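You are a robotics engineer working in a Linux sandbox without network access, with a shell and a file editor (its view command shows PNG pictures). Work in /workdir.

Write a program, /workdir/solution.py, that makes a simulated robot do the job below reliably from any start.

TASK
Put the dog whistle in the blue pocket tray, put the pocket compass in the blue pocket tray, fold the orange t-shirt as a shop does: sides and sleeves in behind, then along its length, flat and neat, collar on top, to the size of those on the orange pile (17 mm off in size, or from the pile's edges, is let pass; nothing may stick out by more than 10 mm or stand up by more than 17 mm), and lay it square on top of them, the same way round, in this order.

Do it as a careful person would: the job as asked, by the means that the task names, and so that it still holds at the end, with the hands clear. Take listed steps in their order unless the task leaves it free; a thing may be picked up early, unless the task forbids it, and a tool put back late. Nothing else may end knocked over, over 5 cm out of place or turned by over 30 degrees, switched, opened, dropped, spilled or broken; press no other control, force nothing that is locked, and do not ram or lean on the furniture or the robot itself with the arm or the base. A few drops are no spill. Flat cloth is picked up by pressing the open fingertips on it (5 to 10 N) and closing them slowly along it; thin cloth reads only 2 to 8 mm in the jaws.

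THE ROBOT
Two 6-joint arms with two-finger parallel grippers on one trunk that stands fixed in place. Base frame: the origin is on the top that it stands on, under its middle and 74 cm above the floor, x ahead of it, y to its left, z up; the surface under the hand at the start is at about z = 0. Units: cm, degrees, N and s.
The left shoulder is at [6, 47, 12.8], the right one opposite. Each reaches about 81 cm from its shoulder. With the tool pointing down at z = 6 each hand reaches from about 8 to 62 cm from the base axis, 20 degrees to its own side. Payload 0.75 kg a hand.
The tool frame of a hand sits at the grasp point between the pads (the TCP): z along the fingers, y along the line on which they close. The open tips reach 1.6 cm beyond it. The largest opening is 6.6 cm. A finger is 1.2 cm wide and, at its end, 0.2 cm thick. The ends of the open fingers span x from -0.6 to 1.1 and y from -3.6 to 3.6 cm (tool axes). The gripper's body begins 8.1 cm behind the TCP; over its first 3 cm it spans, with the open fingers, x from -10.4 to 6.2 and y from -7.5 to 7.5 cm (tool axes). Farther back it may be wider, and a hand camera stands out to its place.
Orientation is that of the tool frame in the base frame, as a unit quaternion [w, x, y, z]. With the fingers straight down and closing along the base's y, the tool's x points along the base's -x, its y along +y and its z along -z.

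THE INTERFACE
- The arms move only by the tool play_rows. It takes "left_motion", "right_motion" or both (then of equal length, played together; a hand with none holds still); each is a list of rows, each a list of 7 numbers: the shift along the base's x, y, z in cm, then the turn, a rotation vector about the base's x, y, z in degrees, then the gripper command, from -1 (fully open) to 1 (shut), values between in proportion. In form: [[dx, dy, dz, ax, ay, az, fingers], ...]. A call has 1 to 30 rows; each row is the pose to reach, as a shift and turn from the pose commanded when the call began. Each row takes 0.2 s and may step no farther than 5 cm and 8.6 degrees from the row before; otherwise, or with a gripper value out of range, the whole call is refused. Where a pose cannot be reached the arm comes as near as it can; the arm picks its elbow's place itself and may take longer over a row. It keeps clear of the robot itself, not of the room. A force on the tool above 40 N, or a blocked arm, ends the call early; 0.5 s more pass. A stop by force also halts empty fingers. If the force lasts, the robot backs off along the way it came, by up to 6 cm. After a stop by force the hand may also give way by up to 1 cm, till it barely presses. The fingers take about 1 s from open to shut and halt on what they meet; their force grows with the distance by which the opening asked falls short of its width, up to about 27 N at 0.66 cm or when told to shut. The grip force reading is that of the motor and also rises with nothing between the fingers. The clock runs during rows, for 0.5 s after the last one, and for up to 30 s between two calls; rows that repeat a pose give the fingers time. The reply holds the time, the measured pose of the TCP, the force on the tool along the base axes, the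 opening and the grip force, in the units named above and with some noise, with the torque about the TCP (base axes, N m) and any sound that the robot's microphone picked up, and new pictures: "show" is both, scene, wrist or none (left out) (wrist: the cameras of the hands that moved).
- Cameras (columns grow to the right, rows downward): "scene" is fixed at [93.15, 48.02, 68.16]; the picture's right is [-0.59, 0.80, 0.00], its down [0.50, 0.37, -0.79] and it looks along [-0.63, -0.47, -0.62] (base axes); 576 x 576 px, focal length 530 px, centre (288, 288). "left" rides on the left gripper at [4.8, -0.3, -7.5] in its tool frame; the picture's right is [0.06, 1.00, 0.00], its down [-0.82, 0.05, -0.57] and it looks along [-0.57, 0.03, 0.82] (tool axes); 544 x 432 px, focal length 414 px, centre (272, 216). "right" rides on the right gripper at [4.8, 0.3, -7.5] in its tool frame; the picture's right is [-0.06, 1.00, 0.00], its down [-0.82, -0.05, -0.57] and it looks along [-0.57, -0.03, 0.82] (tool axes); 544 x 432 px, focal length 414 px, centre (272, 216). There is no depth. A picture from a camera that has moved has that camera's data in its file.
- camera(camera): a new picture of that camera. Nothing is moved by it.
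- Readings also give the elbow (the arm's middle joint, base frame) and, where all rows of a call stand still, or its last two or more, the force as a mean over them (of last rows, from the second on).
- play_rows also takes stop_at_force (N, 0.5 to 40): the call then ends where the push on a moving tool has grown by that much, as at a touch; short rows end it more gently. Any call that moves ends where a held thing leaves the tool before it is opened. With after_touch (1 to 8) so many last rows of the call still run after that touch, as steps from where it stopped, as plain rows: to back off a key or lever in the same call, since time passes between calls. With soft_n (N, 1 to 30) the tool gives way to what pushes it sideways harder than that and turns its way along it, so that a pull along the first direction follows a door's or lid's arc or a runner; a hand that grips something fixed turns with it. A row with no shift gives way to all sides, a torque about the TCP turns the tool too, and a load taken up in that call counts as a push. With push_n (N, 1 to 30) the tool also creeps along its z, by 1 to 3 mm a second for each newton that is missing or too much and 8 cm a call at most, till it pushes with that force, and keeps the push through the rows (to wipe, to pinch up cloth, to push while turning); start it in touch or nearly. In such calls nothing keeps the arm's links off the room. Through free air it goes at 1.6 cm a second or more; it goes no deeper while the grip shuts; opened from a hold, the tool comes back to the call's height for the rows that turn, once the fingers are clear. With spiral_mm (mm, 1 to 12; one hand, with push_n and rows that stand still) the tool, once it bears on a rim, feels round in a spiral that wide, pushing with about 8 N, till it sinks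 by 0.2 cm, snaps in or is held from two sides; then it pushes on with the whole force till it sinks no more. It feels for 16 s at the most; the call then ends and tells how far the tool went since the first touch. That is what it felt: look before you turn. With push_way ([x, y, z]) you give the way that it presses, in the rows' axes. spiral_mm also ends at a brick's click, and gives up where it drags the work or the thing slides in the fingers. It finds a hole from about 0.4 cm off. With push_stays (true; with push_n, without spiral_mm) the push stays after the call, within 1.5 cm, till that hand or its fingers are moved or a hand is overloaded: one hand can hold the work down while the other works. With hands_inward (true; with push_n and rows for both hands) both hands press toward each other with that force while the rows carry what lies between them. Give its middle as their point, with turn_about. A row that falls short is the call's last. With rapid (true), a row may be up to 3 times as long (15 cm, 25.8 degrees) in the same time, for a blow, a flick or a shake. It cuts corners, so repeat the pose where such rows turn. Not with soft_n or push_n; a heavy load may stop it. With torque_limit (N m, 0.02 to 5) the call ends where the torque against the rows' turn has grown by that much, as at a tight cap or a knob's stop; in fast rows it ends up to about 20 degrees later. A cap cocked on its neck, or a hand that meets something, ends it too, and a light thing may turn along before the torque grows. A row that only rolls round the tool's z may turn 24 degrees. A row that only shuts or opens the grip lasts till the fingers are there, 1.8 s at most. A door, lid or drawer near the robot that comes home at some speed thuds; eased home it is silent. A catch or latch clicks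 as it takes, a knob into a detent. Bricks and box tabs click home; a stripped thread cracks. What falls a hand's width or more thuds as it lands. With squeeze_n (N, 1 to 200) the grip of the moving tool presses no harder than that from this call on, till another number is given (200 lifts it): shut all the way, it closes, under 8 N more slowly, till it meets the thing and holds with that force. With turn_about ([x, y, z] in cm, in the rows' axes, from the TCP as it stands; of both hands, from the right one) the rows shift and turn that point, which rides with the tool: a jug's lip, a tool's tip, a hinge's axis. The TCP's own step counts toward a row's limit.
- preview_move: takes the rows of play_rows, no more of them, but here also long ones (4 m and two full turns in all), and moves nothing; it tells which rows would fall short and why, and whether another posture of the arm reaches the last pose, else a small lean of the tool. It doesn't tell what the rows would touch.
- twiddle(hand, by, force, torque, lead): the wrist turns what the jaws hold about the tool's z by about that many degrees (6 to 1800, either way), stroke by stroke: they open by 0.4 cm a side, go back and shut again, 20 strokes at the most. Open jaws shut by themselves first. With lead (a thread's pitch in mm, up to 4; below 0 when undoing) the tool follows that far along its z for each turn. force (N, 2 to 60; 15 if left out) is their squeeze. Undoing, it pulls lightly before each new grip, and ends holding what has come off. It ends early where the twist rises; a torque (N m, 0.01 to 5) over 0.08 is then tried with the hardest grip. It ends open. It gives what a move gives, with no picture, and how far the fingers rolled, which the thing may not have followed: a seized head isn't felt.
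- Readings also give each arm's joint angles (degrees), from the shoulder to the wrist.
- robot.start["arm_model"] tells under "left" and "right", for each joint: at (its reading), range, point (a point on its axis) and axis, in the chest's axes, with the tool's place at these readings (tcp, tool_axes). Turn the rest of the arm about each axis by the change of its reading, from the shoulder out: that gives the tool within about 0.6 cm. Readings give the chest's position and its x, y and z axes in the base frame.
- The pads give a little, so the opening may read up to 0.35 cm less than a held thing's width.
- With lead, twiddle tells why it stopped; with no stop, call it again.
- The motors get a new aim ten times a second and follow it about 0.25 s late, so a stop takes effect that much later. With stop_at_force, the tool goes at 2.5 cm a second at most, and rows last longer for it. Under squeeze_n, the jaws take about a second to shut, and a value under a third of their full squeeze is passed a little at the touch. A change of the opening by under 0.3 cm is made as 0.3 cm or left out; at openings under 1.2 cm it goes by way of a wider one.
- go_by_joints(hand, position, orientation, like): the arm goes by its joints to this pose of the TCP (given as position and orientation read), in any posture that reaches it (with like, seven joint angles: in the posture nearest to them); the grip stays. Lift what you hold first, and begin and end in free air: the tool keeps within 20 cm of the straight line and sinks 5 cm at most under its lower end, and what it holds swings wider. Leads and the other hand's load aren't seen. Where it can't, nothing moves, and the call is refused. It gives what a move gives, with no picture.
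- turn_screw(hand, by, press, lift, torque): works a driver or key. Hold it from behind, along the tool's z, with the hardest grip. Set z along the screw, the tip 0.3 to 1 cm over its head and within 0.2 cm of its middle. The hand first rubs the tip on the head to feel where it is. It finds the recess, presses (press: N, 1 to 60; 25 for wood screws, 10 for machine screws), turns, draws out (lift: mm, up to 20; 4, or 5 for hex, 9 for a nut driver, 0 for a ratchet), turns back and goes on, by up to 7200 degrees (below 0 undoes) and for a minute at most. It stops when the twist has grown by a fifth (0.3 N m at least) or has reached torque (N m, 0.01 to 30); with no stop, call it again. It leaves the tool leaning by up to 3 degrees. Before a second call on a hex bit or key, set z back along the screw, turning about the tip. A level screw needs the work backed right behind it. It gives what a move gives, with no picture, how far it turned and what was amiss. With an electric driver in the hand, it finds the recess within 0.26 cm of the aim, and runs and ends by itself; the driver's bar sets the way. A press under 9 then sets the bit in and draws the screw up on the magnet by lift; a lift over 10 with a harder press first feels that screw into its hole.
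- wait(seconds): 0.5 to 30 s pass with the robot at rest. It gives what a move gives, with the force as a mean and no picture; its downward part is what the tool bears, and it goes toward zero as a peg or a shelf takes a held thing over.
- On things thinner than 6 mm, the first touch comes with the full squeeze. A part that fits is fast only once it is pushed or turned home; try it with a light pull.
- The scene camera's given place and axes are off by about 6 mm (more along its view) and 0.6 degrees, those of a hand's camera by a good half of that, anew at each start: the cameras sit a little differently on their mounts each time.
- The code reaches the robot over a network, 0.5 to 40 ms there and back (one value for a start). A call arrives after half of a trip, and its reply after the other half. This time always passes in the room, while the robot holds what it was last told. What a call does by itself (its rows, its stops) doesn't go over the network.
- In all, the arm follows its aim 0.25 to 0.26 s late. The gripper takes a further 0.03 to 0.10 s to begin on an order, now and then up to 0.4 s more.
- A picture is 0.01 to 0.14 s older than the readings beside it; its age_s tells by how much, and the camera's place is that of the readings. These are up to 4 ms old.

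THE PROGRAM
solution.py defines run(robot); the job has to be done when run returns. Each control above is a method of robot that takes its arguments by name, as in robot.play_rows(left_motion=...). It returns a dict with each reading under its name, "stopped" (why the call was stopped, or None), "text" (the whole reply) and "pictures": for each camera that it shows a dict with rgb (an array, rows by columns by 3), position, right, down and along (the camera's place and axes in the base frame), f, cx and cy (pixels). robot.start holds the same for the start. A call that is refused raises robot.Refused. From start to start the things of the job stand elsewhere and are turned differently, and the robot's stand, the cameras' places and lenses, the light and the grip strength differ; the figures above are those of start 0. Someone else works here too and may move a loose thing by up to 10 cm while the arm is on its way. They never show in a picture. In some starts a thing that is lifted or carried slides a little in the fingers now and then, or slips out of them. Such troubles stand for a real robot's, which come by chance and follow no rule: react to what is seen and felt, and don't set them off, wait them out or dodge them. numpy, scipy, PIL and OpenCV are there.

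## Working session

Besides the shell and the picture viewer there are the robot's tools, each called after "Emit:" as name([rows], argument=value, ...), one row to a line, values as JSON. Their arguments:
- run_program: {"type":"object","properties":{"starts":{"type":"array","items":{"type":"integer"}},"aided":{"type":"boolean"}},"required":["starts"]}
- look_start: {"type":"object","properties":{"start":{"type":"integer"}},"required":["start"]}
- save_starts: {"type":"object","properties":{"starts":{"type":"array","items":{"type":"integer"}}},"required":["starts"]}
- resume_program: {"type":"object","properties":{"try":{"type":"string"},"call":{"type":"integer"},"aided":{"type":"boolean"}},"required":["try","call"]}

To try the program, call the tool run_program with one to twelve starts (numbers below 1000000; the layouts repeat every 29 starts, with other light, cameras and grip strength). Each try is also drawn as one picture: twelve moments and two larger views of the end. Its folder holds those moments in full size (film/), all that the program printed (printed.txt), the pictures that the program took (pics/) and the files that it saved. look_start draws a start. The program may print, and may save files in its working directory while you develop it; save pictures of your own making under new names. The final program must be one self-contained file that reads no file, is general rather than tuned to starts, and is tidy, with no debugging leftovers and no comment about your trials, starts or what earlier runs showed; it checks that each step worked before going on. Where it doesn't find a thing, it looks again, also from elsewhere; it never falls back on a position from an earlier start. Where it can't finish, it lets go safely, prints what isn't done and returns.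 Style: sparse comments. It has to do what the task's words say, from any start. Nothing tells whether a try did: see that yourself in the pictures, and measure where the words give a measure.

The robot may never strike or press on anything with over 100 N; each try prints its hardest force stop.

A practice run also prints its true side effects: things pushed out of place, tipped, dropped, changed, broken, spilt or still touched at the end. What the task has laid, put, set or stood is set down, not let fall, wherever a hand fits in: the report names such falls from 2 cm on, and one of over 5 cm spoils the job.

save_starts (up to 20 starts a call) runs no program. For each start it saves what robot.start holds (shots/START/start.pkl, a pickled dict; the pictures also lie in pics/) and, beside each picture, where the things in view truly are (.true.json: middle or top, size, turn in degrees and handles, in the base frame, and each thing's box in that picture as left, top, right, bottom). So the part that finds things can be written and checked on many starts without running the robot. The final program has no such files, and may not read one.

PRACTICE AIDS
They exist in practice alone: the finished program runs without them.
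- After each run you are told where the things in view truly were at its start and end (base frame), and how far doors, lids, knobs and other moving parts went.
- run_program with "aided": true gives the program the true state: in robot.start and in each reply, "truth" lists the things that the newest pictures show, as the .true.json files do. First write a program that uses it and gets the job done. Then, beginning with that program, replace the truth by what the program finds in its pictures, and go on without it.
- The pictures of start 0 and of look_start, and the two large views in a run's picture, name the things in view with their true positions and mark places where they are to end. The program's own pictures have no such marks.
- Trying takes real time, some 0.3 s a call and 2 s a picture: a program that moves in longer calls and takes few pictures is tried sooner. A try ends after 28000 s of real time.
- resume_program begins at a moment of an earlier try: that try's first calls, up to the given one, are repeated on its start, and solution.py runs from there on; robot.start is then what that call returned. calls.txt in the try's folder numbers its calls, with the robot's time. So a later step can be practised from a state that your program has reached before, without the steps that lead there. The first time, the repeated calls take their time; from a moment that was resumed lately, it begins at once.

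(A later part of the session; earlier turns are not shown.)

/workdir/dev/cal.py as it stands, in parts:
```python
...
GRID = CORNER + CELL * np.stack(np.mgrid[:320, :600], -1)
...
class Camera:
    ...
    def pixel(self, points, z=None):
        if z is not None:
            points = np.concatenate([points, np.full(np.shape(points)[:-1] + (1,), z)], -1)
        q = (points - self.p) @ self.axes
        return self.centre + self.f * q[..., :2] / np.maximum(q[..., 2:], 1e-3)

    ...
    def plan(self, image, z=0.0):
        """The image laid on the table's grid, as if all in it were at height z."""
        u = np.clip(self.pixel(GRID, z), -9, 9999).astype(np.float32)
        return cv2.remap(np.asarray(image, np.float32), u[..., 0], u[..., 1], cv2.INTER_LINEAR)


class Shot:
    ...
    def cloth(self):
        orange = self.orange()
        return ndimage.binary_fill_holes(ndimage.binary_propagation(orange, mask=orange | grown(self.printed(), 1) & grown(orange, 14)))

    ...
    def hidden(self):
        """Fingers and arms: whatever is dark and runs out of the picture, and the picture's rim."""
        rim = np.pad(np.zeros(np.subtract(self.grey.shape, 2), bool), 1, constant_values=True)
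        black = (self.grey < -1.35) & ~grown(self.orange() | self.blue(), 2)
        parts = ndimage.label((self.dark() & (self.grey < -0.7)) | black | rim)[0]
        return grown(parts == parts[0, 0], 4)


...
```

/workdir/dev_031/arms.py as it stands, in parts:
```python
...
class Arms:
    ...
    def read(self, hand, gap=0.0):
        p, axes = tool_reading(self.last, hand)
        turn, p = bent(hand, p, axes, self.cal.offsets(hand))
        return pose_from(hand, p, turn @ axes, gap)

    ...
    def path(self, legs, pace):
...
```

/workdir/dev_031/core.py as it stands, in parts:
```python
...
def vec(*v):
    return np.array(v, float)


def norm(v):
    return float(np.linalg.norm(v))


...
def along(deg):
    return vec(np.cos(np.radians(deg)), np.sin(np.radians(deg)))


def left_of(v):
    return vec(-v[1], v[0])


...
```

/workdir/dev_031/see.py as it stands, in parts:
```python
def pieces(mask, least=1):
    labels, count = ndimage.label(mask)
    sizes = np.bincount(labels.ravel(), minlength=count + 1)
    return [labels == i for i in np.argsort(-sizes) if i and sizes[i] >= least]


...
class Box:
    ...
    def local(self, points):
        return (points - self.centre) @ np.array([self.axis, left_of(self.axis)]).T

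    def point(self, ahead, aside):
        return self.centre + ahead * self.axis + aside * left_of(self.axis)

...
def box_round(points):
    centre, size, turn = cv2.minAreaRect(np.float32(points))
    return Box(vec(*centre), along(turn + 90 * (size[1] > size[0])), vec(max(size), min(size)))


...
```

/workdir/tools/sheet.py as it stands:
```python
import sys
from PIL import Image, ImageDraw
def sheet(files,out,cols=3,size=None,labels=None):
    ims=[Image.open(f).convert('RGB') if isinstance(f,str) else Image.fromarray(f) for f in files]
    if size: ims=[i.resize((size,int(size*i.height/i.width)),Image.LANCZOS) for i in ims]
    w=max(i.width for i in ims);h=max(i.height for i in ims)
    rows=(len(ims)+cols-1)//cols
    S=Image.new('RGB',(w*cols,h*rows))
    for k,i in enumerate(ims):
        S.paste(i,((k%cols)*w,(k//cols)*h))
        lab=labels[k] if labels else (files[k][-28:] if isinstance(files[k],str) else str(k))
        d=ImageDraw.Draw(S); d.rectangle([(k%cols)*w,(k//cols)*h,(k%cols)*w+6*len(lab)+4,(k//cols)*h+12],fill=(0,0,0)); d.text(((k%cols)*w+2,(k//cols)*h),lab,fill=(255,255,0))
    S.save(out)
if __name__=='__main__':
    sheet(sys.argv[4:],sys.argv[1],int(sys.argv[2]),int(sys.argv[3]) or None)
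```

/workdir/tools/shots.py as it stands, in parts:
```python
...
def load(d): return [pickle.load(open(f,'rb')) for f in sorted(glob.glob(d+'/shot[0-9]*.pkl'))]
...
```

```bash
cd /workdir; cmp solution.py solution_031.py && echo same; for k in $(seq 113 122); do echo "== $k: $(cat runs/033_start$k/printed.txt | head -5)"; ls runs/033_start$k/pics | tail -6 | tr '\n' ' '; echo; done; ls runs/033_start113 runs/033_start113/film; cat tools/lib.py | head -60
```

```text
same
== 113: 
214_right.json 214_right.png 222_right.json 222_right.png 225_right.json 225_right.png 
== 114: 
210_right.json 210_right.png 218_right.json 218_right.png 221_right.json 221_right.png 
== 115: 
218_right.json 218_right.png 226_right.json 226_right.png 229_right.json 229_right.png 
== 116: 
462_right.json 462_right.png 470_right.json 470_right.png 473_right.json 473_right.png 
== 117: 
221_right.json 221_right.png 229_right.json 229_right.png 232_right.json 232_right.png 
== 118: 
211_right.json 211_right.png 219_right.json 219_right.png 222_right.json 222_right.png 
== 119: 
225_right.json 225_right.png 233_right.json 233_right.png 236_right.json 236_right.png 
== 120: 
242_right.json 242_right.png 250_right.json 250_right.png 253_right.json 253_right.png 
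== 121: 
465_right.json 465_right.png 472_right.json 472_right.png 475_right.json 475_right.png 
== 122: 
225_right.json 225_right.png 233_right.json 233_right.png 236_right.json 236_right.png 
runs/033_start113:
calls.txt
film
film.png
pics
printed.txt
solution.py

runs/033_start113/film:
00_0s.png
01_14s.png
02_63s.png
03_86s.png
04_103s.png
05_131s.png
06_169s.png
07_203s.png
08_243s.png
09_288s.png
10_357s.png
11_403s.png
"""exec this to get all pieces plus helpers for saved shots"""
import sys,glob,pickle,re,os,time
sys.path.insert(0,'/workdir/tools')
for _n in 'core cal arms see things shirt cloth flat fold pile'.split():
    if os.path.exists(f'/workdir/dev/{_n}.py'): exec(open(f'/workdir/dev/{_n}.py').read())
from shots import load,dirs
from sheet import sheet as contact
np.set_printoptions(precision=1,suppress=True,linewidth=170)
log=print
def shot_of(s,errors=None):
    t=Shot(s['cam'],{**s['state'],'pictures':{s['cam']:s['pic']}});C=Calibration();C.errors=s['errors'] if errors is None else errors
    t.cam=C.camera(t);t.tag=s['tag'];t.truth=s['truth'];return t
def true_pile(s):
    T=[t for t in s['truth'] if t['name'].startswith('folded')]
    return Box(vec(*T[0]['centre'][:2]),along(T[0]['yaw']-90),vec(22.9,18.9)) if T else Box(vec(0,-90),vec(1,0),vec(1,1))
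class Plan:
    def __init__(s,shot,x=(0,64),y=(-16,48),px=6,z=.4):
        s.x,s.y,s.px=x,y,px
        G=np.stack(np.meshgrid(np.arange(x[1],x[0],-1/px),np.arange(y[1],y[0],-1/px),indexing='ij'),-1)
        u=np.clip(shot.cam.pixel(G,z),-9,9999).astype(np.float32);s.im=cv2.remap(shot.rgb,u[...,0],u[...,1],cv2.INTER_CUBIC)
    def uv(s,p): return int(round((s.y[1]-p[1])*s.px)),int(round((s.x[1]-p[0])*s.px))
    def dots(s,P,c=(0,0,255),r=0):
        for p in P: cv2.circle(s.im,s.uv(p),r,c,-1)
    def line(s,P,c=(0,0,255)): cv2.polylines(s.im,[np.array([s.uv(p) for p in P])],True,c)
    def text(s,t,p,c=(0,0,255)): cv2.putText(s.im,t,tuple(np.add(s.uv(p),(-7,4))),0,.4,c)
    def marks(s,truth):
        for t in truth or []:
            if t['name']=='orange t-shirt' and 'own_corners' in t:
                for n,p in zip(('H0','H1','S2','S3','N'),t['own_corners']+[t['neck']]): s.text(n,p)
```

```bash
cd /workdir; cat dev/pile.py
```

```text
FOLDED_HALF = np.array([(0, -10), (3, -10.3), (5.3, -11.3), (8.9, -9.2), (8.6, 9.3), (7.3, 10.6)])
FOLDED = resampled(np.vstack([FOLDED_HALF, FOLDED_HALF[:0:-1] * (-1, 1)]))[:2]
LET_PASS = 1.7
STICK_OUT = 1.0
STAND_UP = 1.7
# A freshly folded shirt is this much thicker than those of the pile.
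FLUFF = 0.35
NOWHERE = Box(vec(-99, 0), vec(1, 0), vec(0, 0))


def fitted_pile(shots, guess, z=3.4):
    sheet = Sheet(shots, NOWHERE, 99, z)
    if not len(sheet.points):
        return None
    lie = max((Lie(guess.centre + shift, heading(guess.axis)).refined(sheet, FOLDED) for shift in product((-3, 0, 3), repeat=2)),
              key=lambda lie: matched(lie, sheet, FOLDED))
    return Box(lie.top, along(lie.turn), PILE) if matched(lie, sheet, FOLDED) > 0.6 else None


def pile_in(shots, near):
    """The pile nearest to a place, pointing from the collars past the print to the fold."""
    cells = min(pieces(orange_cells(shots, 3.4), 4000), key=lambda c: norm(middle(c) - near), default=None)
    if cells is None:
        return None
    box = box_round(GRID[cells])
    ink = (shots[-1].cam.plan(shots[-1].printed(), PILE_TOP) > 0.5) & (box.outside(GRID) < -3)
    if cells.sum() * CELL ** 2 < 0.8 * box.size.prod() or ink.sum() * CELL ** 2 < 6:
        return None
    return fitted_pile(shots, box.toward(middle(ink) - box.centre))


def find_pile(arms, shots):
    """Looks straight down on each patch of orange, the most oblong first, and then on the rest of the table."""
    shots, tried = [s for s in shots if s.cam.p[2] > 35], [vec(-99, 0)]
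    for _ in range(9):
        found = sorted(pieces(orange_cells(shots, 3.4), 1500), key=lambda cells: -cells.sum() / box_round(GRID[cells]).size.prod())
        spots = [*map(middle, found[:2]), vec(28, -30), vec(28, -48), vec(12, -28), vec(44, -30), vec(24, -8)]
        if not (spots := [p for p in spots if np.linalg.norm(tried - p, axis=1).min() > 3]):
            break
        tried.append(spots[0])
        shots.append(survey(arms, "right", spots[0], 50))
        if pile := pile_in(shots[-1:], spots[0]):
            return pile
    raise Unfinished("the pile of folded shirts is not to be seen")


def see_pile(arms, guess):
    """The pile's place, from a look straight down on it."""
    shots = []
    for distance in (44, 54, 64):
        shots.append(survey(arms, "right", guess.centre, distance))
        if pile := fitted_pile(shots, guess) or pile_in(shots[-1:], guess.centre):
            return pile
    return find_pile(arms, shots)


def clearances(places, others):
    """The room between the pile and the robot's feet or the other things, for places given as rows of x, y and heading."""
    turn = np.radians(places[:, 2])
    axes = np.array([(np.cos(turn), np.sin(turn)), (-np.sin(turn), np.cos(turn))])
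    posts = np.vstack([(0, 0, 5), (*SHOULDER["right"][:2], 10.5), *(np.c_[box.ring(), np.zeros(40)] for box in others)])
    beyond = np.abs(np.einsum("ijn,pnj->pni", axes, posts[:, None, :2] - places[:, :2])) - PILE / 2
    to_posts = np.linalg.norm(beyond.clip(0), axis=-1) + beyond.max(-1).clip(None, 0) - posts[:, 2:]
    corners = places[:, :2] + np.einsum("ci,ijn->cnj", PILE / 2 * list(product((1, -1), repeat=2)), axes)
    return np.vstack([to_posts, *(box.outside(corners) for box in others)]).min(0)


def place_of(box):
    return vec(*box.centre, heading(box.axis))


def passed(stops):
    return np.vstack([np.linspace(a, b, 9)[1:] for a, b in zip(stops, stops[1:])])


def route(start, goal, others, turning):
    """Places for the pile to pass on its way, so that it keeps clear of the other things."""
    def stops(changes):
        return direct + np.vstack([np.zeros(3), changes.reshape(3, 3) * (1, 1, turning), np.zeros(3)])

    def cost(changes):
        bends = np.diff(changes.reshape(3, 3), axis=0, prepend=0, append=0)
        return 0.03 * (bends ** 2).sum() + (np.maximum(0, 2.2 - clearances(passed(stops(changes)), others)) ** 2).sum()

    way = place_of(goal) - place_of(start)
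    direct = place_of(start) + np.outer(np.linspace(0, 1, 5), (*way[:2], wrap(way[2])))
    return stops(optimize.minimize(cost, np.zeros(9), method="BFGS", options={"eps": 0.05, "maxiter": 40}).x)


def slide_pile(arms, pile, goal, others, press, loaded=False):
    """Presses the open fingertips on the pile and steers it over the table; with a loose shirt on it, without turning it."""
    top, turning = (PILE_TOP + 1.4, 0) if loaded else (PILE_TOP, 3)
    stops = route(pile, goal, others, turning)

    def poses_for(roll, lean):
        return [posed(vec(x, y, top), yaw + roll, lean * along(yaw + roll), OPEN) for x, y, yaw in stops]

    def cost(choice):
        return abs(choice[0]) / 30 + abs(choice[1]) + 5 * max(0, *(strain("right", q) for q in poses_for(*choice)))

    legs = [{"right": q} for q in poses_for(*min(product((0, 90, -90), range(-24, 49, 4)), key=cost))]
    with suppress(Mishap):
        come_down(arms, legs[0])
        arms.move({"right": legs[0]["right"].up(0.1)}, {**legs[0], "rows": 4}, *({**leg, "pace": 1.8} for leg in legs[1:]), legs[-1],
                  push_n=press, push_way=[0, 0, -1])
    arms.go(raised(arms, ["right"], 18), strict=False)


def bring_pile(arms, pile, goal, others):
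    """Slides the pile till it stands at the goal; gives its place."""
    for press in (11, 8, 11, 6, 13):
        if norm(pile.centre - goal.centre) < 1.5 and abs(wrap(heading(pile.axis) - heading(goal.axis))) < 6:
            break
        slide_pile(arms, pile, goal, others, press)
        pile = see_pile(arms, goal)
    return pile


def lay_on_pile(arms, sheet, packet, pile, thickness):
    """Lifts the packet by its fold and draws it onto the pile with its other face up."""
    grips = end_grips(sheet, packet, 2.2, 3.6, press=8, thickness=thickness)
    held = {h: packet.local(g.held()) for h, g in grips.items()}
    ahead, aside = np.mean(list(held.values()), 0)
    span, hang = abs(held["left"][1] - held["right"][1]) + 1.0, packet.size[0] / 2 + ahead + 0.5
    start = at(packet.point(ahead, aside), 0.3)
    rise = [start + at(-0.9 * (1 - np.cos(a)) * hang * packet.axis, np.sin(a) * hang) for a in np.radians((20, 45, 75))]
    lay = sweep(at(pile.point(8.3, 0), PILE_TOP + 1.6), pile.axis, hang + 1.5, hang + 2, TAUT)
    turn = wrap(heading(pile.axis) - heading(-packet.axis))
    middles = [*rise, at(0.5 * (rise[-1] + lay[0]), lay[0][2] + 1), *lay]
    acrosses = [rotated(left_of(-packet.axis), turn * min(1, i / 4)) for i in range(len(middles))]
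    turn_over(arms, grips, -packet.axis, abreast(middles, acrosses, span), turn, 5, 45, 3.0, 2.5)


def top_views(arms, pile, *asides):
    arms.go(raised(arms, HANDS, 18), parked("left"), strict=False)
    return [survey(arms, "right", pile.point(3, aside), 55) for aside in asides]


def stack_in(shots, pile):
    """The cloth on and round the pile."""
    cells = [c for c in pieces(orange_cells(shots, PILE_TOP + 0.4), 200) if pile.outside(GRID[c]).min() < 8]
    return GRID[sum(cells, np.zeros(GRID.shape[:2], bool))]


def hump(shots, pile, step=0.125):
    """How far the highest place on the stack stands above the rest, from two pictures taken side by side."""
    ahead, aside = np.mgrid[-9:11:step, -9:9:step]
    spots, heights = pile.point(ahead[..., None], aside[..., None]), PILE_TOP + np.arange(0, 6.5, 0.1)
    baseline = unit(pile.local(shots[1].cam.p[:2]) - pile.local(shots[0].cam.p[:2]))
    scores = np.ones((len(heights), *ahead.shape))
    for shot in shots:
        image = np.float32(np.dstack([blur(np.log(shot.rgb.mean(-1) + 4), 0.9), ~shot.hidden()]))
        for score, z in zip(scores, heights):
            grey, seen = cv2.split(cv2.remap(image, np.float32(shot.cam.pixel(spots, z)), None, cv2.INTER_LINEAR))
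            slope = np.dstack(np.gradient(grey)) @ baseline
            score *= seen * np.clip(slope / np.sqrt(blur(slope ** 2, 0.4 / step) + 1e-9), -2, 2)
    scores = np.array([blur(score, 0.7 / step) for score in scores])
    top = ndimage.median_filter(heights[scores.argmax(0)], 9)
    sure = grown(scores.max(0) > 0.3, -2) & (ndimage.morphological_gradient(top, 3) < 0.45)
    surface = pieces(sure & (np.abs(ahead - 0.5) < 7.8) & (np.abs(aside) < 6.8), 2000)
    return top[surface[0]].max() - np.median(top[surface[0]]) if surface else 0.0


def over_the_edges(shots, pile):
    return pile.outside(stack_in(shots, pile)).max() - LET_PASS


def out_of_shape(shots, pile):
    cloth = pile.local(stack_in(shots, pile))
    edges = [[(side * cloth[np.abs(cloth[:, 0] - ahead) < 0.5, 1]).max(initial=0) for ahead in range(-8, 10)] for side in (1, -1)]
    sticking_out = max(max(edge) - np.percentile(edge, 75) for edge in edges)
    return max(*(np.ptp(cloth, axis=0) - PILE - LET_PASS), sticking_out - STICK_OUT, hump(shots, pile) + FLUFF - STAND_UP)


def misfit(arms, pile, measure):
    """By how much the shirt on the pile, seen from above both its sides, goes beyond what is let pass."""
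    shots = top_views(arms, pile, 8, -8)
    ink = (sum(shot.cam.plan(shot.printed(), PILE_TOP + 2) for shot in shots) > 0.5) & (pile.outside(GRID) < -3)
    return measure(shots, pile) if ink.sum() * CELL ** 2 > 6 and len(stack_in(shots, pile)) else np.inf


def pat_down(arms, pile):
    """Presses the open fingertips on the shirt along its sides and its fold."""
    legs, yaws = [], [arms.aim["right"].yaw + wrap(heading(pile.axis) + turn - arms.aim["right"].yaw, 180) for turn in (90, 0)]
    for spot in ((-2, 6.5), (5.5, 6.5), (0, 2.8), (-0.4, -1.2), (5.5, -6.5), (-2, -6.5)):
        tips = at(pile.point(*spot), PILE_TOP + 1)
        poses = [posed(tips, yaw, lean * along(yaw), OPEN) for yaw in yaws for lean in sorted(range(-30, 49, 6), key=abs)]
        if pose := next((q for q in poses if max(strain("right", q), strain("right", q.up(5))) <= 0), None):
            legs += [{"right": pose.up(dz), "rows": rows} for dz, rows in ((4.5, 2), (4.5, 1), (0, 2), (0, 2), (4.5, 1), (4.5, 1))]
    if legs:
        with suppress(Mishap):
            arms.go(raised(arms, ["right"], 18), {"right": above("right", legs[0]["right"], 5)}, {"right": legs[0]["right"], "pace": 3})
            arms.settle(["right"], 0.4)
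            arms.move(*legs[1:])


def take_off(arms, site):
    """Moves the shirt from on or beside the pile to the left of the table."""
    for _ in range(3):
        sheet = Sheet([survey(arms, "left", site.pile.point(8, 6), 64)], site.pile, site.front)
        grips = loose_ends(arms, sheet) if sheet.area > 50 else []
        try:
            take(arms, {"left": (*grips, Grip(site.pile.point(9, 3), -site.pile.axis, 4.0, z=PILE_TOP))[0]})
            arms.move(raised(arms, ["left"], 48))
            check_hold(arms, ["left"])
            return give_up_hold(arms, (32, 36))
        except Mishap:
            give_up_hold(arms, (32, 36))
```

```bash
cd /workdir; export OMP_NUM_THREADS=1; cat runs/033_start113/pics/225_right.json; echo; cat > /tmp/e.py <<'E'
exec(open('/workdir/tools/lib.py').read())
import json
from PIL import Image
ims=[];labs=[];fin=[]
for k in range(113,123):
    d=f'/workdir/runs/033_start{k}'
    P=sorted(glob.glob(d+'/pics/*_right.png'))[-2:]
    for p in P:
        ims.append(np.array(Image.open(p).convert('RGB'))[0:330,110:440]);labs.append(f'{k} {os.path.basename(p)[:3]}')
    fin.append(np.array(Image.open(sorted(glob.glob(d+'/film/*'))[-1]).convert('RGB')))
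print(fin[0].shape, np.array(Image.open(d+'/film.png')).shape)
contact(ims[:10],'view/a.png',4,None,labs[:10]);contact(ims[10:],'view/b.png',4,None,labs[10:])
E
python3 /tmp/e.py
```

```text
{"position": [30.66, -31.65, 55.28], "right": [0.8104, -0.585, 0.031], "down": [-0.5859, -0.8088, 0.0511], "along": [-0.0048, -0.0596, -0.9982], "f": 413.7, "cx": 272.0, "cy": 216.0, "age_s": 0.031}
(400, 640, 3) (1000, 1280, 3)
```

View /workdir/view/a.png

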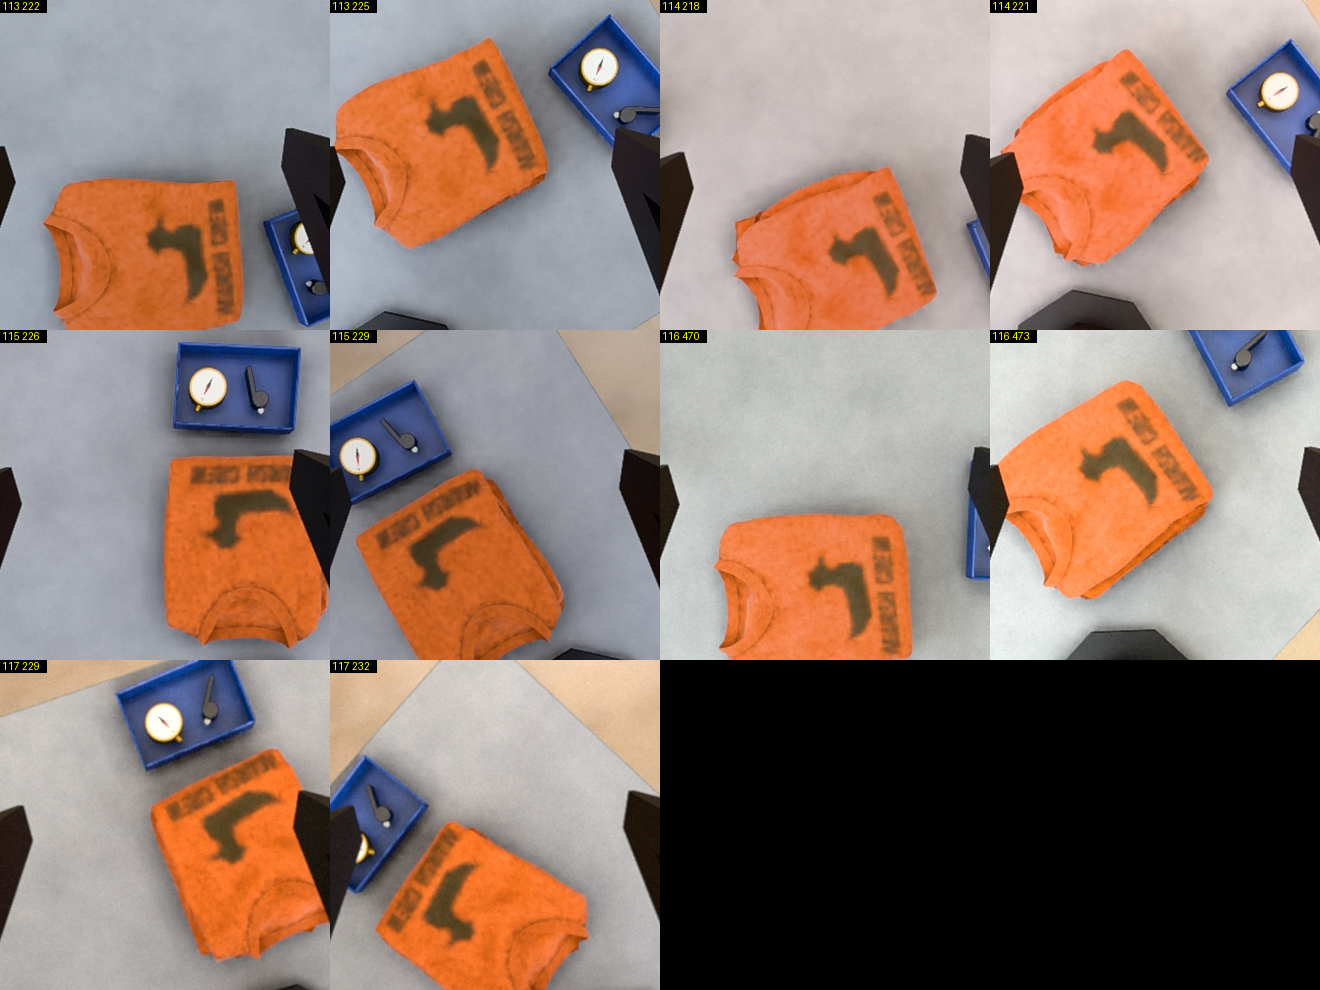

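View /workdir/view/b.png

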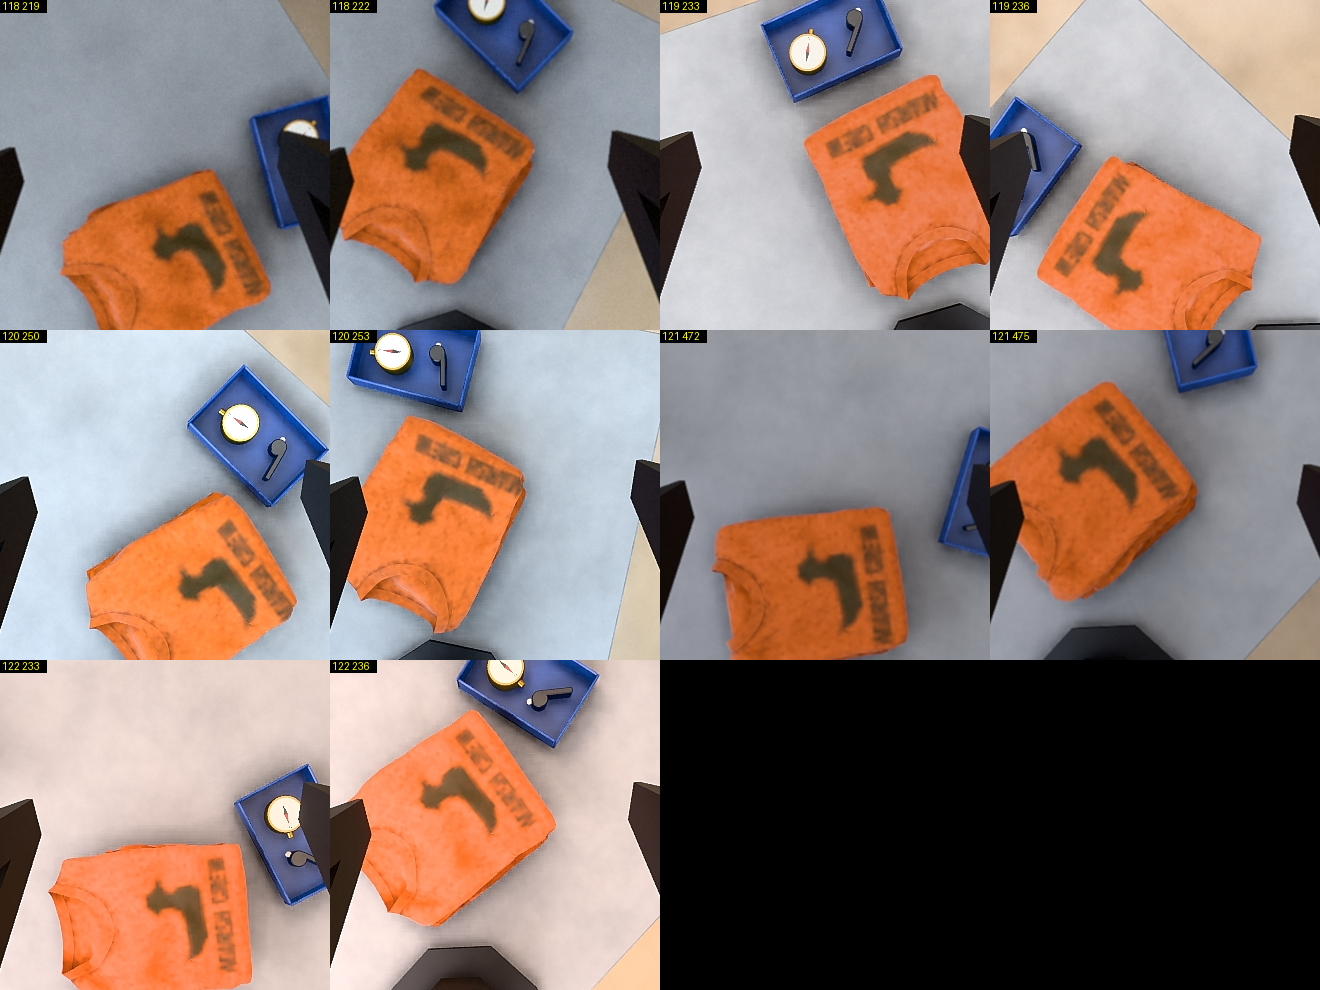

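```bash
cd /workdir; export OMP_NUM_THREADS=1; cat > /tmp/m.py <<'E'
exec(open('/workdir/tools/lib.py').read())
import json
from PIL import Image
# start: shirt middle, neck, top pile shirt middle + yaw, (start pile middle + yaw)
T={113:((29.6,-23.0),(18.3,-21.7),(29.2,-23.3),82,(28.7,-23.6),87),114:((24.1,-25.4),(13.2,-27.7),(22.6,-25.4),93,(22.5,-27.1),112),
115:((32.7,-44.7),(21.2,-44.7),(31.7,-44.8),87,(31.2,-45.0),88),116:((25.7,-25.7),(14.4,-24.0),(24.4,-26.8),80,(24.2,-27.4),77),
117:((34.6,-49.0),(23.7,-51.4),(33.8,-48.6),94,(32.8,-49.3),95),118:((31.1,-32.7),(19.8,-31.6),(29.9,-32.9),82,(29.3,-32.2),74),
119:((33.6,-48.1),(21.8,-49.2),(32.4,-48.1),99,(31.7,-48.0),101),120:((32.4,-40.5),(20.7,-39.2),(31.4,-40.1),75,(30.5,-39.7),66),
121:((25.3,-27.1),(15.8,-25.7),(25.2,-27.8),82,(24.8,-27.7),75),122:((25.4,-27.9),(12.9,-25.4),(24.2,-28.0),81,(23.9,-28.1),70)}
def shot(p):
    j=json.load(open(p[:-3]+'json'));j['rgb']=np.array(Image.open(p).convert('RGB'));return Shot('scene',{'pictures':{'scene':j}})
ims=[];labs=[]
for k,(m,n,pm,yaw,p0,y0) in T.items():
    pile=Box(vec(*pm),along(yaw-90),vec(22.9,18.9))
    S=[shot(p) for p in sorted(glob.glob(f'/workdir/runs/033_start{k}/pics/*_right.png'))[-2:]]
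    o=f'{k} shirt middle off {pile.local(vec(*m))} neck {pile.local(vec(*n))} pile moved {norm(vec(*pm)-p0):.1f} turned {yaw-y0} |'
    for s in S:
        cells=max(pieces(s.cam.plan(s.cloth()&~s.hidden(),5.2)>.5,2000),key=np.sum);L=pile.local(GRID[cells]);b=box_round(GRID[cells])
        o+=f' size {np.ptp(L,axis=0)} box {np.sort(b.size)[::-1]}'
        c=pile.point(*(L.max(0)+L.min(0))/2)
        a,w=np.mgrid[15:-15:-.1,14:-14:-.1];G=c+a[...,None]*pile.axis+w[...,None]*left_of(pile.axis)
        im=cv2.remap(s.rgb,np.float32(s.cam.pixel(G,5.2)),None,cv2.INTER_CUBIC)
        cv2.rectangle(im,(140-94,150-114),(140+94,150+114),(0,0,255));cv2.rectangle(im,(140-103,150-123),(140+103,150+123),(0,160,0))
        ims.append(im);labs.append(str(k))
    print(o)
contact(ims,'view/a.png',6,None,labs)
E
python3 /tmp/m.py; for k in $(seq 113 122); do echo $k $(wc -l < runs/033_start$k/calls.txt) $(grep -ciE "stopp|left the|thud|slip" runs/033_start$k/calls.txt); done; head -20 runs/033_start116/calls.txt
```

```text
113 shirt middle off [0.4 0.4] neck [-11.    0.1] pile moved 0.6 turned -5 | size [23.7 20. ] box [23.7 20. ] size [22.8 19.7] box [22.8 19.7]
114 shirt middle off [ 1.5 -0.1] neck [-9.5 -1.8] pile moved 1.7 turned -19 | size [22.4 20.2] box [22.5 20. ] size [22.2 20.2] box [22.1 20.2]
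115 shirt middle off [1.  0.2] neck [-10.5  -0.4] pile moved 0.5 turned -1 | size [22.5 19.4] box [22.6 19.3] size [22.8 20. ] box [22.8 19.8]
116 shirt middle off [1.1 1.3] neck [-10.3   1. ] pile moved 0.6 turned 3 | size [24.1 19.8] box [23.1 19.8] size [24.  20.8] box [22.9 20.4]
117 shirt middle off [ 0.8 -0.5] neck [-10.3  -2.1] pile moved 1.2 turned -1 | size [22.4 18.8] box [22.7 18.3] size [22.5 19.2] box [22.3 18.9]
118 shirt middle off [1.2 0.4] neck [-10.2  -0.1] pile moved 0.9 turned 8 | size [22.5 19.9] box [22.4 19.8] size [22.6 19.7] box [22.5 19.6]
119 shirt middle off [ 1.2 -0.2] neck [-10.6   0.6] pile moved 0.7 turned -2 | size [23.5 18.7] box [23.3 18.4] size [23.2 19.3] box [23.2 19.2]
120 shirt middle off [ 1.1 -0.1] neck [-10.6  -1.9] pile moved 1.0 turned 9 | size [23.  18.5] box [23.  18.4] size [23.  18.1] box [22.9 17.9]
121 shirt middle off [0.  0.7] neck [-9.6  0.8] pile moved 0.4 turned 7 | size [22.5 20.1] box [22.  19.9] size [22.3 19.7] box [21.6 19.5]
122 shirt middle off [1.2 0.3] neck [-11.6   0.8] pile moved 0.3 turned 11 | size [23.9 19.2] box [23.4 18.9] size [23.7 19.2] box [22.7 19.2]
113 196 0
114 192 0
115 200 0
116 429 0
117 203 0
118 194 0
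119 206 0
120 223 0
121 431 0
122 206 0
1 1.3 s play_rows
2 2.3 s wait
3 2.3 s camera
4 2.4 s camera
5 5.2 s play_rows
6 6.2 s wait
7 6.3 s camera
8 6.3 s camera
9 8.1 s play_rows
10 9.1 s wait
11 9.1 s camera
12 9.2 s camera
13 12.2 s play_rows
14 13.2 s wait
15 13.2 s camera
16 13.4 s camera
17 13.5 s camera
18 15.1 s play_rows
19 16.2 s wait
20 16.2 s camera
```

View /workdir/view/a.png

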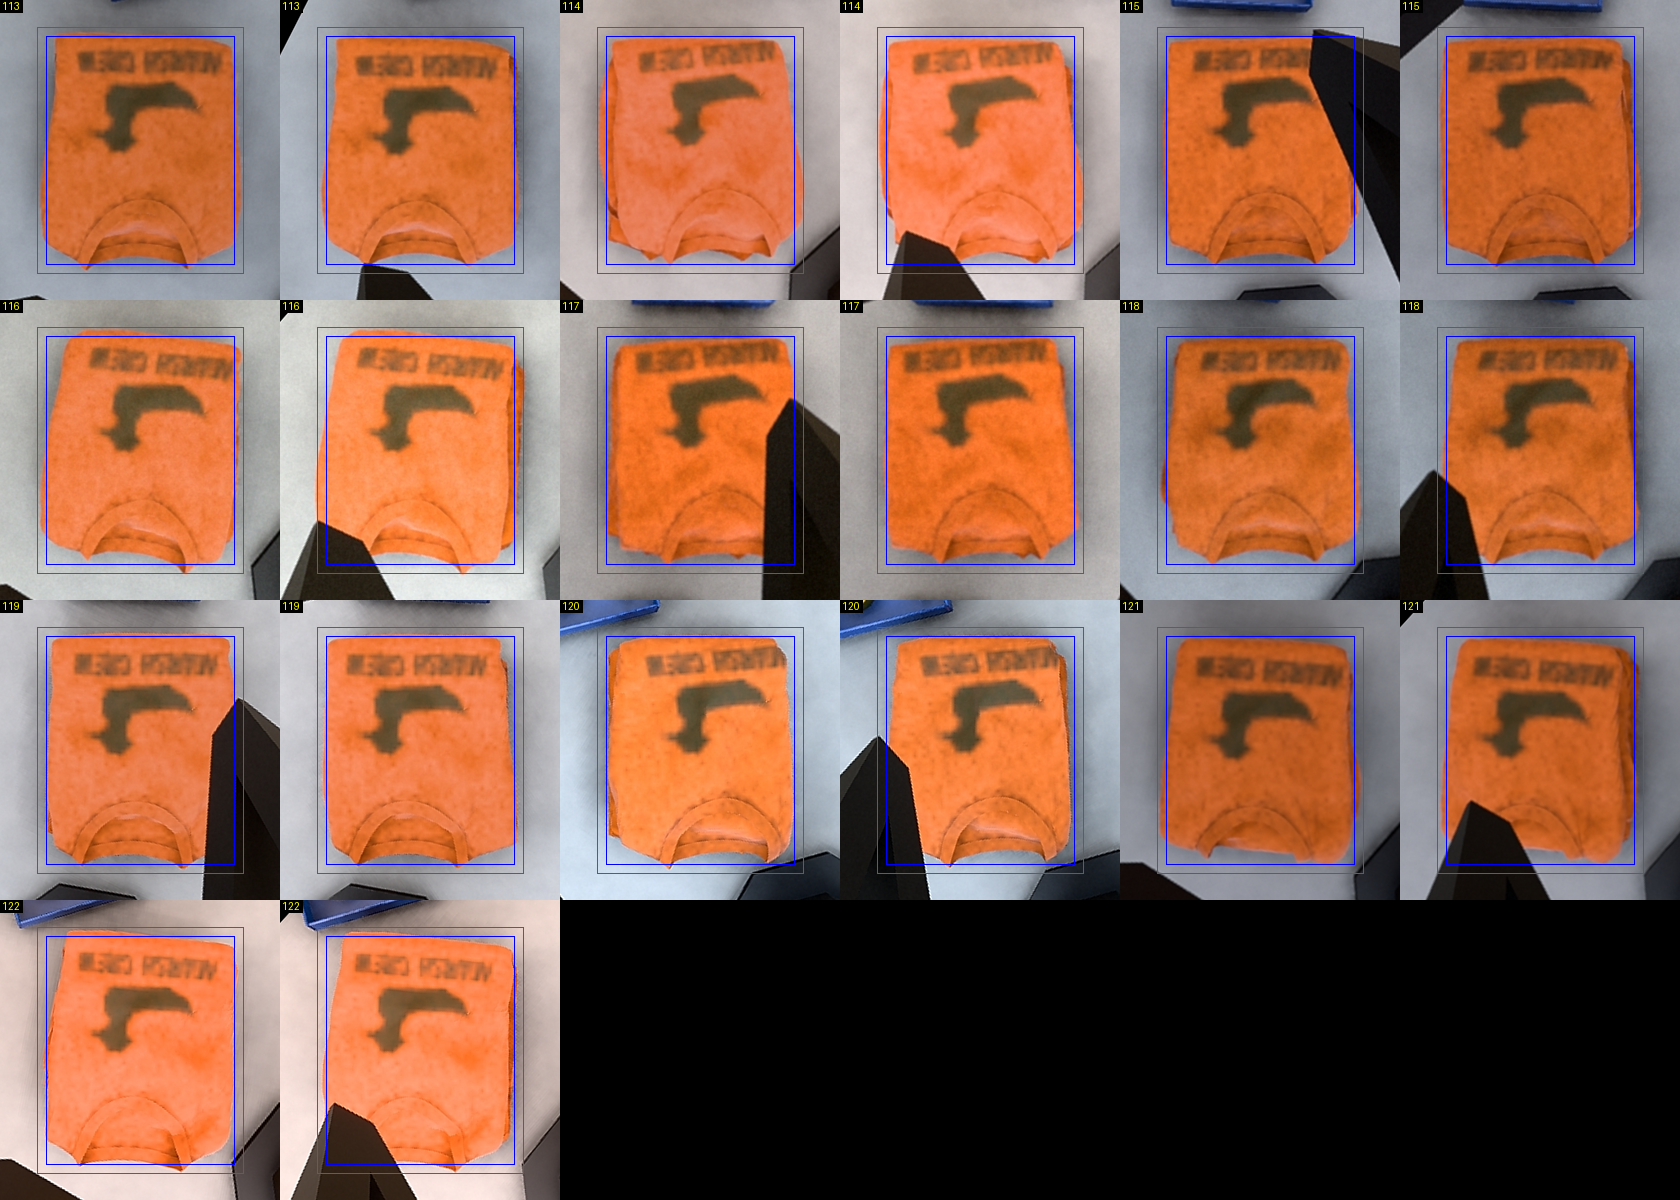

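View /workdir/runs/033_start121/film.png

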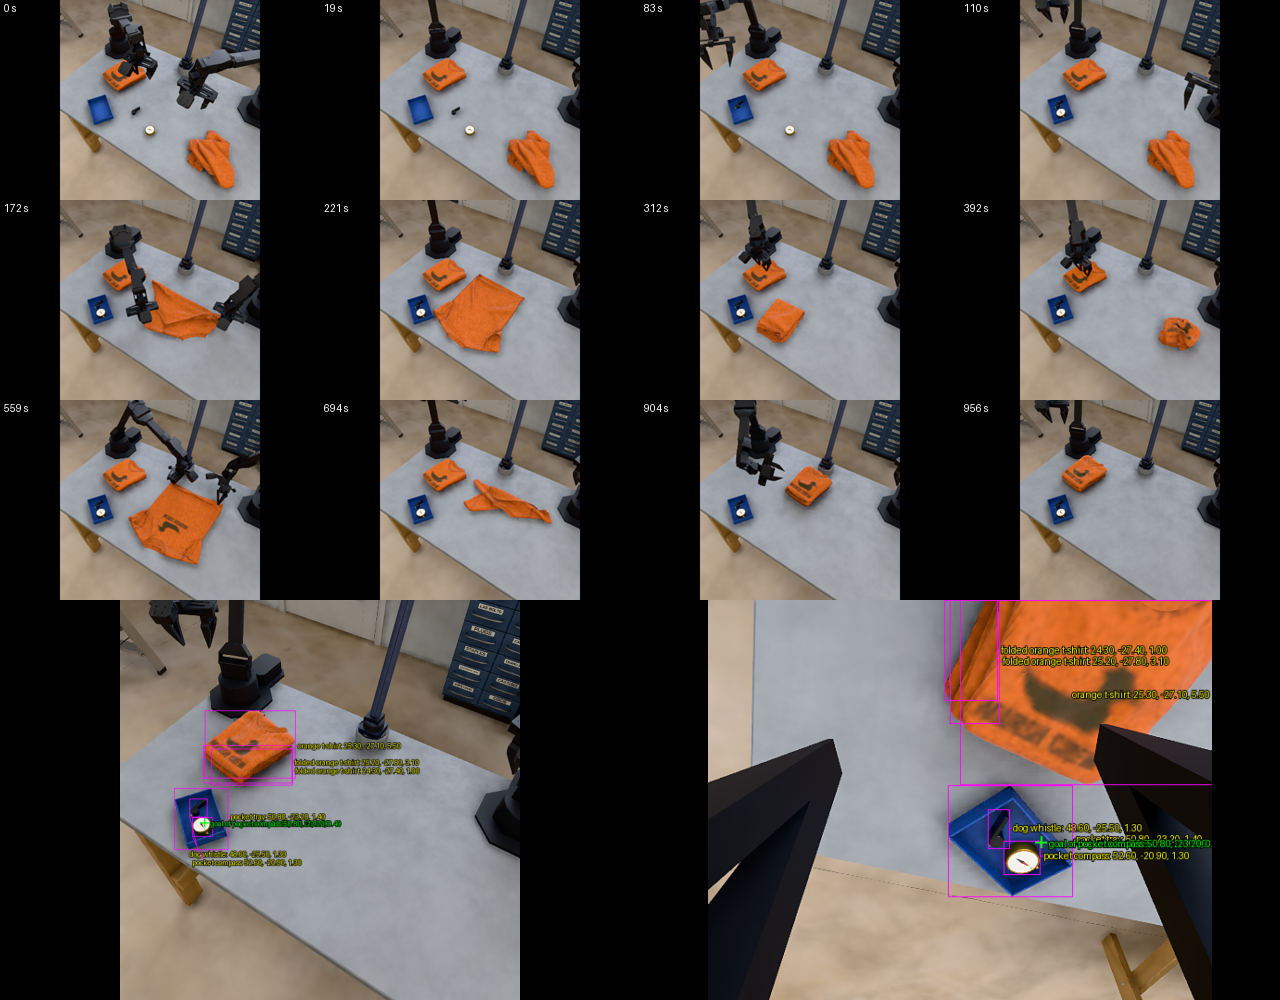

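View /workdir/runs/033_start116/film.png

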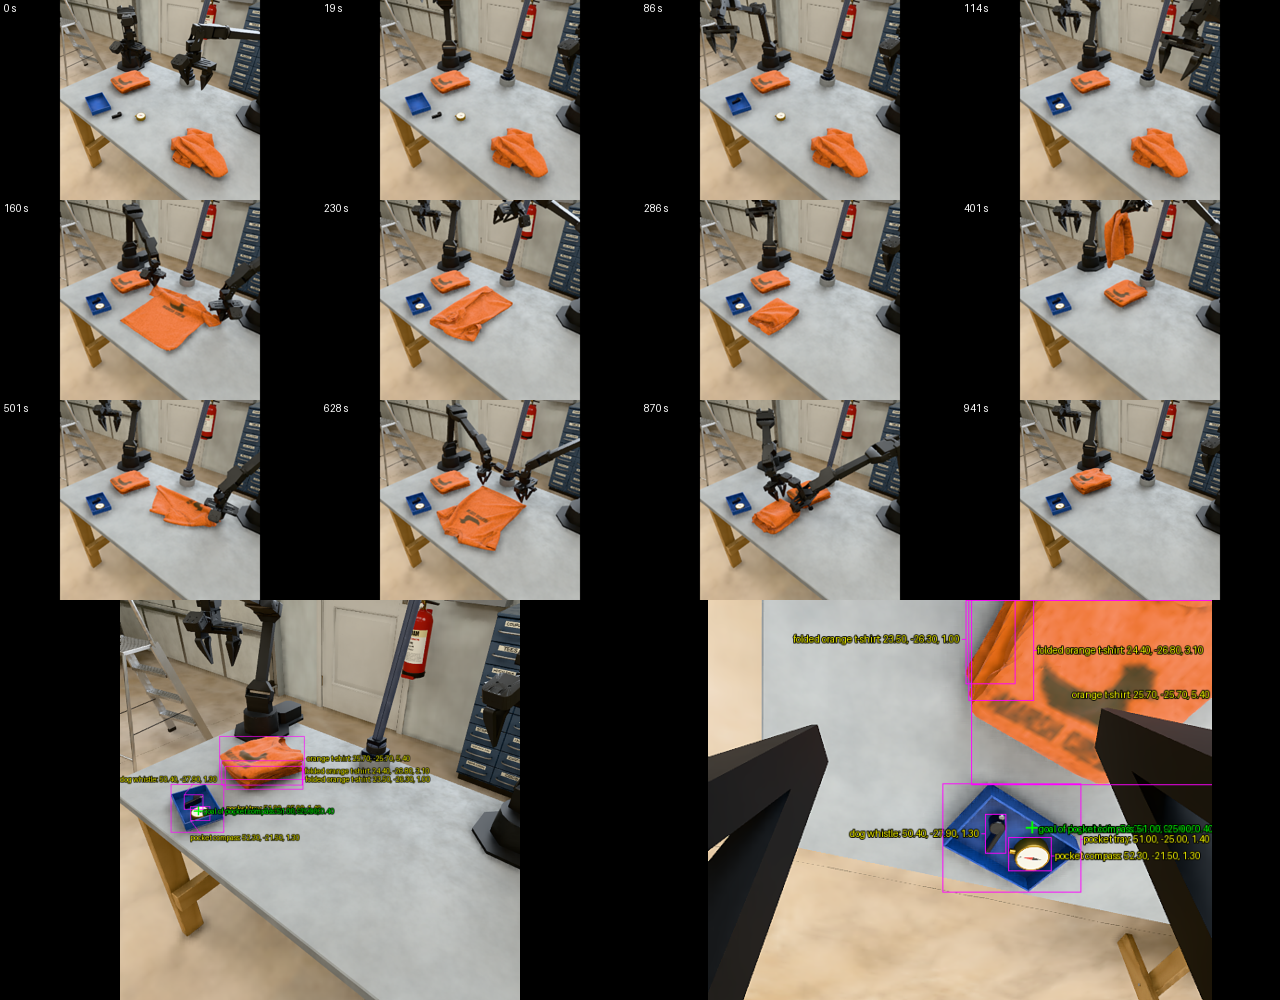

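```bash
cd /workdir; export OMP_NUM_THREADS=1; ls -d runs/02[4-9]_start* runs/03*_start* | sed 's/runs\///' | awk -F'_start' '{a[$1]=a[$1]" "$2"("$2%29")"} END{for(k in a) print k,a[k]}' | sort; python3 - <<'E'
import json
for k in (500,501,502):
    for t in json.load(open(f'/workdir/shots/{k}/pics/000_scene.true.json'))['things']:
        if 'tray' in t['name'] or 'compass' in t['name']: print(k,{a:b for a,b in t.items() if a!='box'})
E
sed -n 1,39p dev/cal.py; grep -n "TRAY" dev/*.py | head
```

```text
024  12(12) 13(13) 14(14) 19(19) 2(2) 20(20) 23(23) 27(27) 28(28) 4(4) 6(6) 7(7)
025  7(7)
026  2(2)
027  29(0) 30(1) 31(2) 32(3) 34(5) 37(8) 38(9) 39(10) 40(11) 41(12) 49(20) 56(27)
028  42(13) 43(14) 44(15) 45(16) 46(17) 47(18) 50(21) 51(22) 52(23) 53(24) 54(25) 55(26)
029  100(13) 33(4) 35(6) 36(7) 48(19) 57(28) 59(1) 61(3) 71(13) 72(14) 76(18) 81(23)
030  101(14) 102(15) 103(16) 104(17) 105(18) 106(19) 107(20) 108(21) 109(22) 110(23) 111(24) 112(25)
033  113(26) 114(27) 115(28) 116(0) 117(1) 118(2) 119(3) 120(4) 121(5) 122(6)
500 {'name': 'blue pocket tray', 'top': [53.6, -26.5, 0.4], 'size': [14.4, 9.4], 'yaw': 82.0}
500 {'name': 'pocket compass', 'centre': [27.1, 3.9, 0.9], 'size': [4.6, 4.6, 1.8], 'yaw': -15.0, 'tilt': 0, 'foot_top_z': [0.0, 1.8]}
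500 {'name': 'pocket tray', 'centre': [53.6, -26.5, 1.4], 'size': [15.0, 10.0, 2.8], 'yaw': 82.0, 'tilt': 0, 'foot_top_z': [0.0, 2.8]}
501 {'name': 'blue pocket tray', 'top': [52.2, -31.5, 0.4], 'size': [14.4, 9.4], 'yaw': 90.0}
501 {'name': 'pocket compass', 'centre': [34.0, 2.6, 0.9], 'size': [4.6, 4.6, 1.8], 'yaw': -170.0, 'tilt': 0, 'foot_top_z': [0.0, 1.8]}
502 {'name': 'blue pocket tray', 'top': [49.6, -25.1, 0.4], 'size': [14.4, 9.4], 'yaw': 113.0}
502 {'name': 'pocket compass', 'centre': [24.8, 3.0, 0.9], 'size': [4.6, 4.6, 1.8], 'yaw': 167.0, 'tilt': 0, 'foot_top_z': [0.0, 1.8]}
502 {'name': 'pocket tray', 'centre': [49.6, -25.1, 1.4], 'size': [15.0, 10.0, 2.8], 'yaw': 113.0, 'tilt': 0, 'foot_top_z': [0.0, 2.8]}

CELL = 0.25
CORNER = vec(-10, -75)
GRID = CORNER + CELL * np.stack(np.mgrid[:320, :600], -1)


def blur(image, sigma):
    return cv2.GaussianBlur(np.asarray(image, np.float32), (0, 0), sigma)


def disc(radius):
    return cv2.getStructuringElement(cv2.MORPH_ELLIPSE, (2 * radius + 1,) * 2)


def grown(mask, by):
    return (cv2.dilate if by > 0 else cv2.erode)(mask.astype(np.uint8), disc(abs(by))) > 0


@dataclass(frozen=True)
class Camera:
    p: np.ndarray
    axes: np.ndarray
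    f: float
    centre: np.ndarray

    def pixel(self, points, z=None):
        if z is not None:
            points = np.concatenate([points, np.full(np.shape(points)[:-1] + (1,), z)], -1)
        q = (points - self.p) @ self.axes
        return self.centre + self.f * q[..., :2] / np.maximum(q[..., 2:], 1e-3)

    def ground(self, pixels, z=0.0):
        ray = (np.asarray(pixels) - self.centre) / self.f @ self.axes[:, :2].T + self.axes[:, 2]
        return self.p[:2] + ray[..., :2] * (z - self.p[2]) / np.minimum(ray[..., 2:], -1e-3)

    def plan(self, image, z=0.0):
        """The image laid on the table's grid, as if all in it were at height z."""
        u = np.clip(self.pixel(GRID, z), -9, 9999).astype(np.float32)
        return cv2.remap(np.asarray(image, np.float32), u[..., 0], u[..., 1], cv2.INTER_LINEAR)
dev/job.py:76:    arms.obstacles = {"pile": (pile, PILE_TOP), "tray": (tray, TRAY_TOP)}
dev/resume.py:16:    A.obstacles = {"pile": (pile, PILE_TOP), "tray": (tray, TRAY_TOP)}
dev/things.py:5:TRAY_TOP = 2.8
dev/things.py:131:        heights = np.interp([tray.outside(q.p[:2]) for q in steps], (8, 12), (TRAY_TOP + 1.5 + length, start.p[2]))
```

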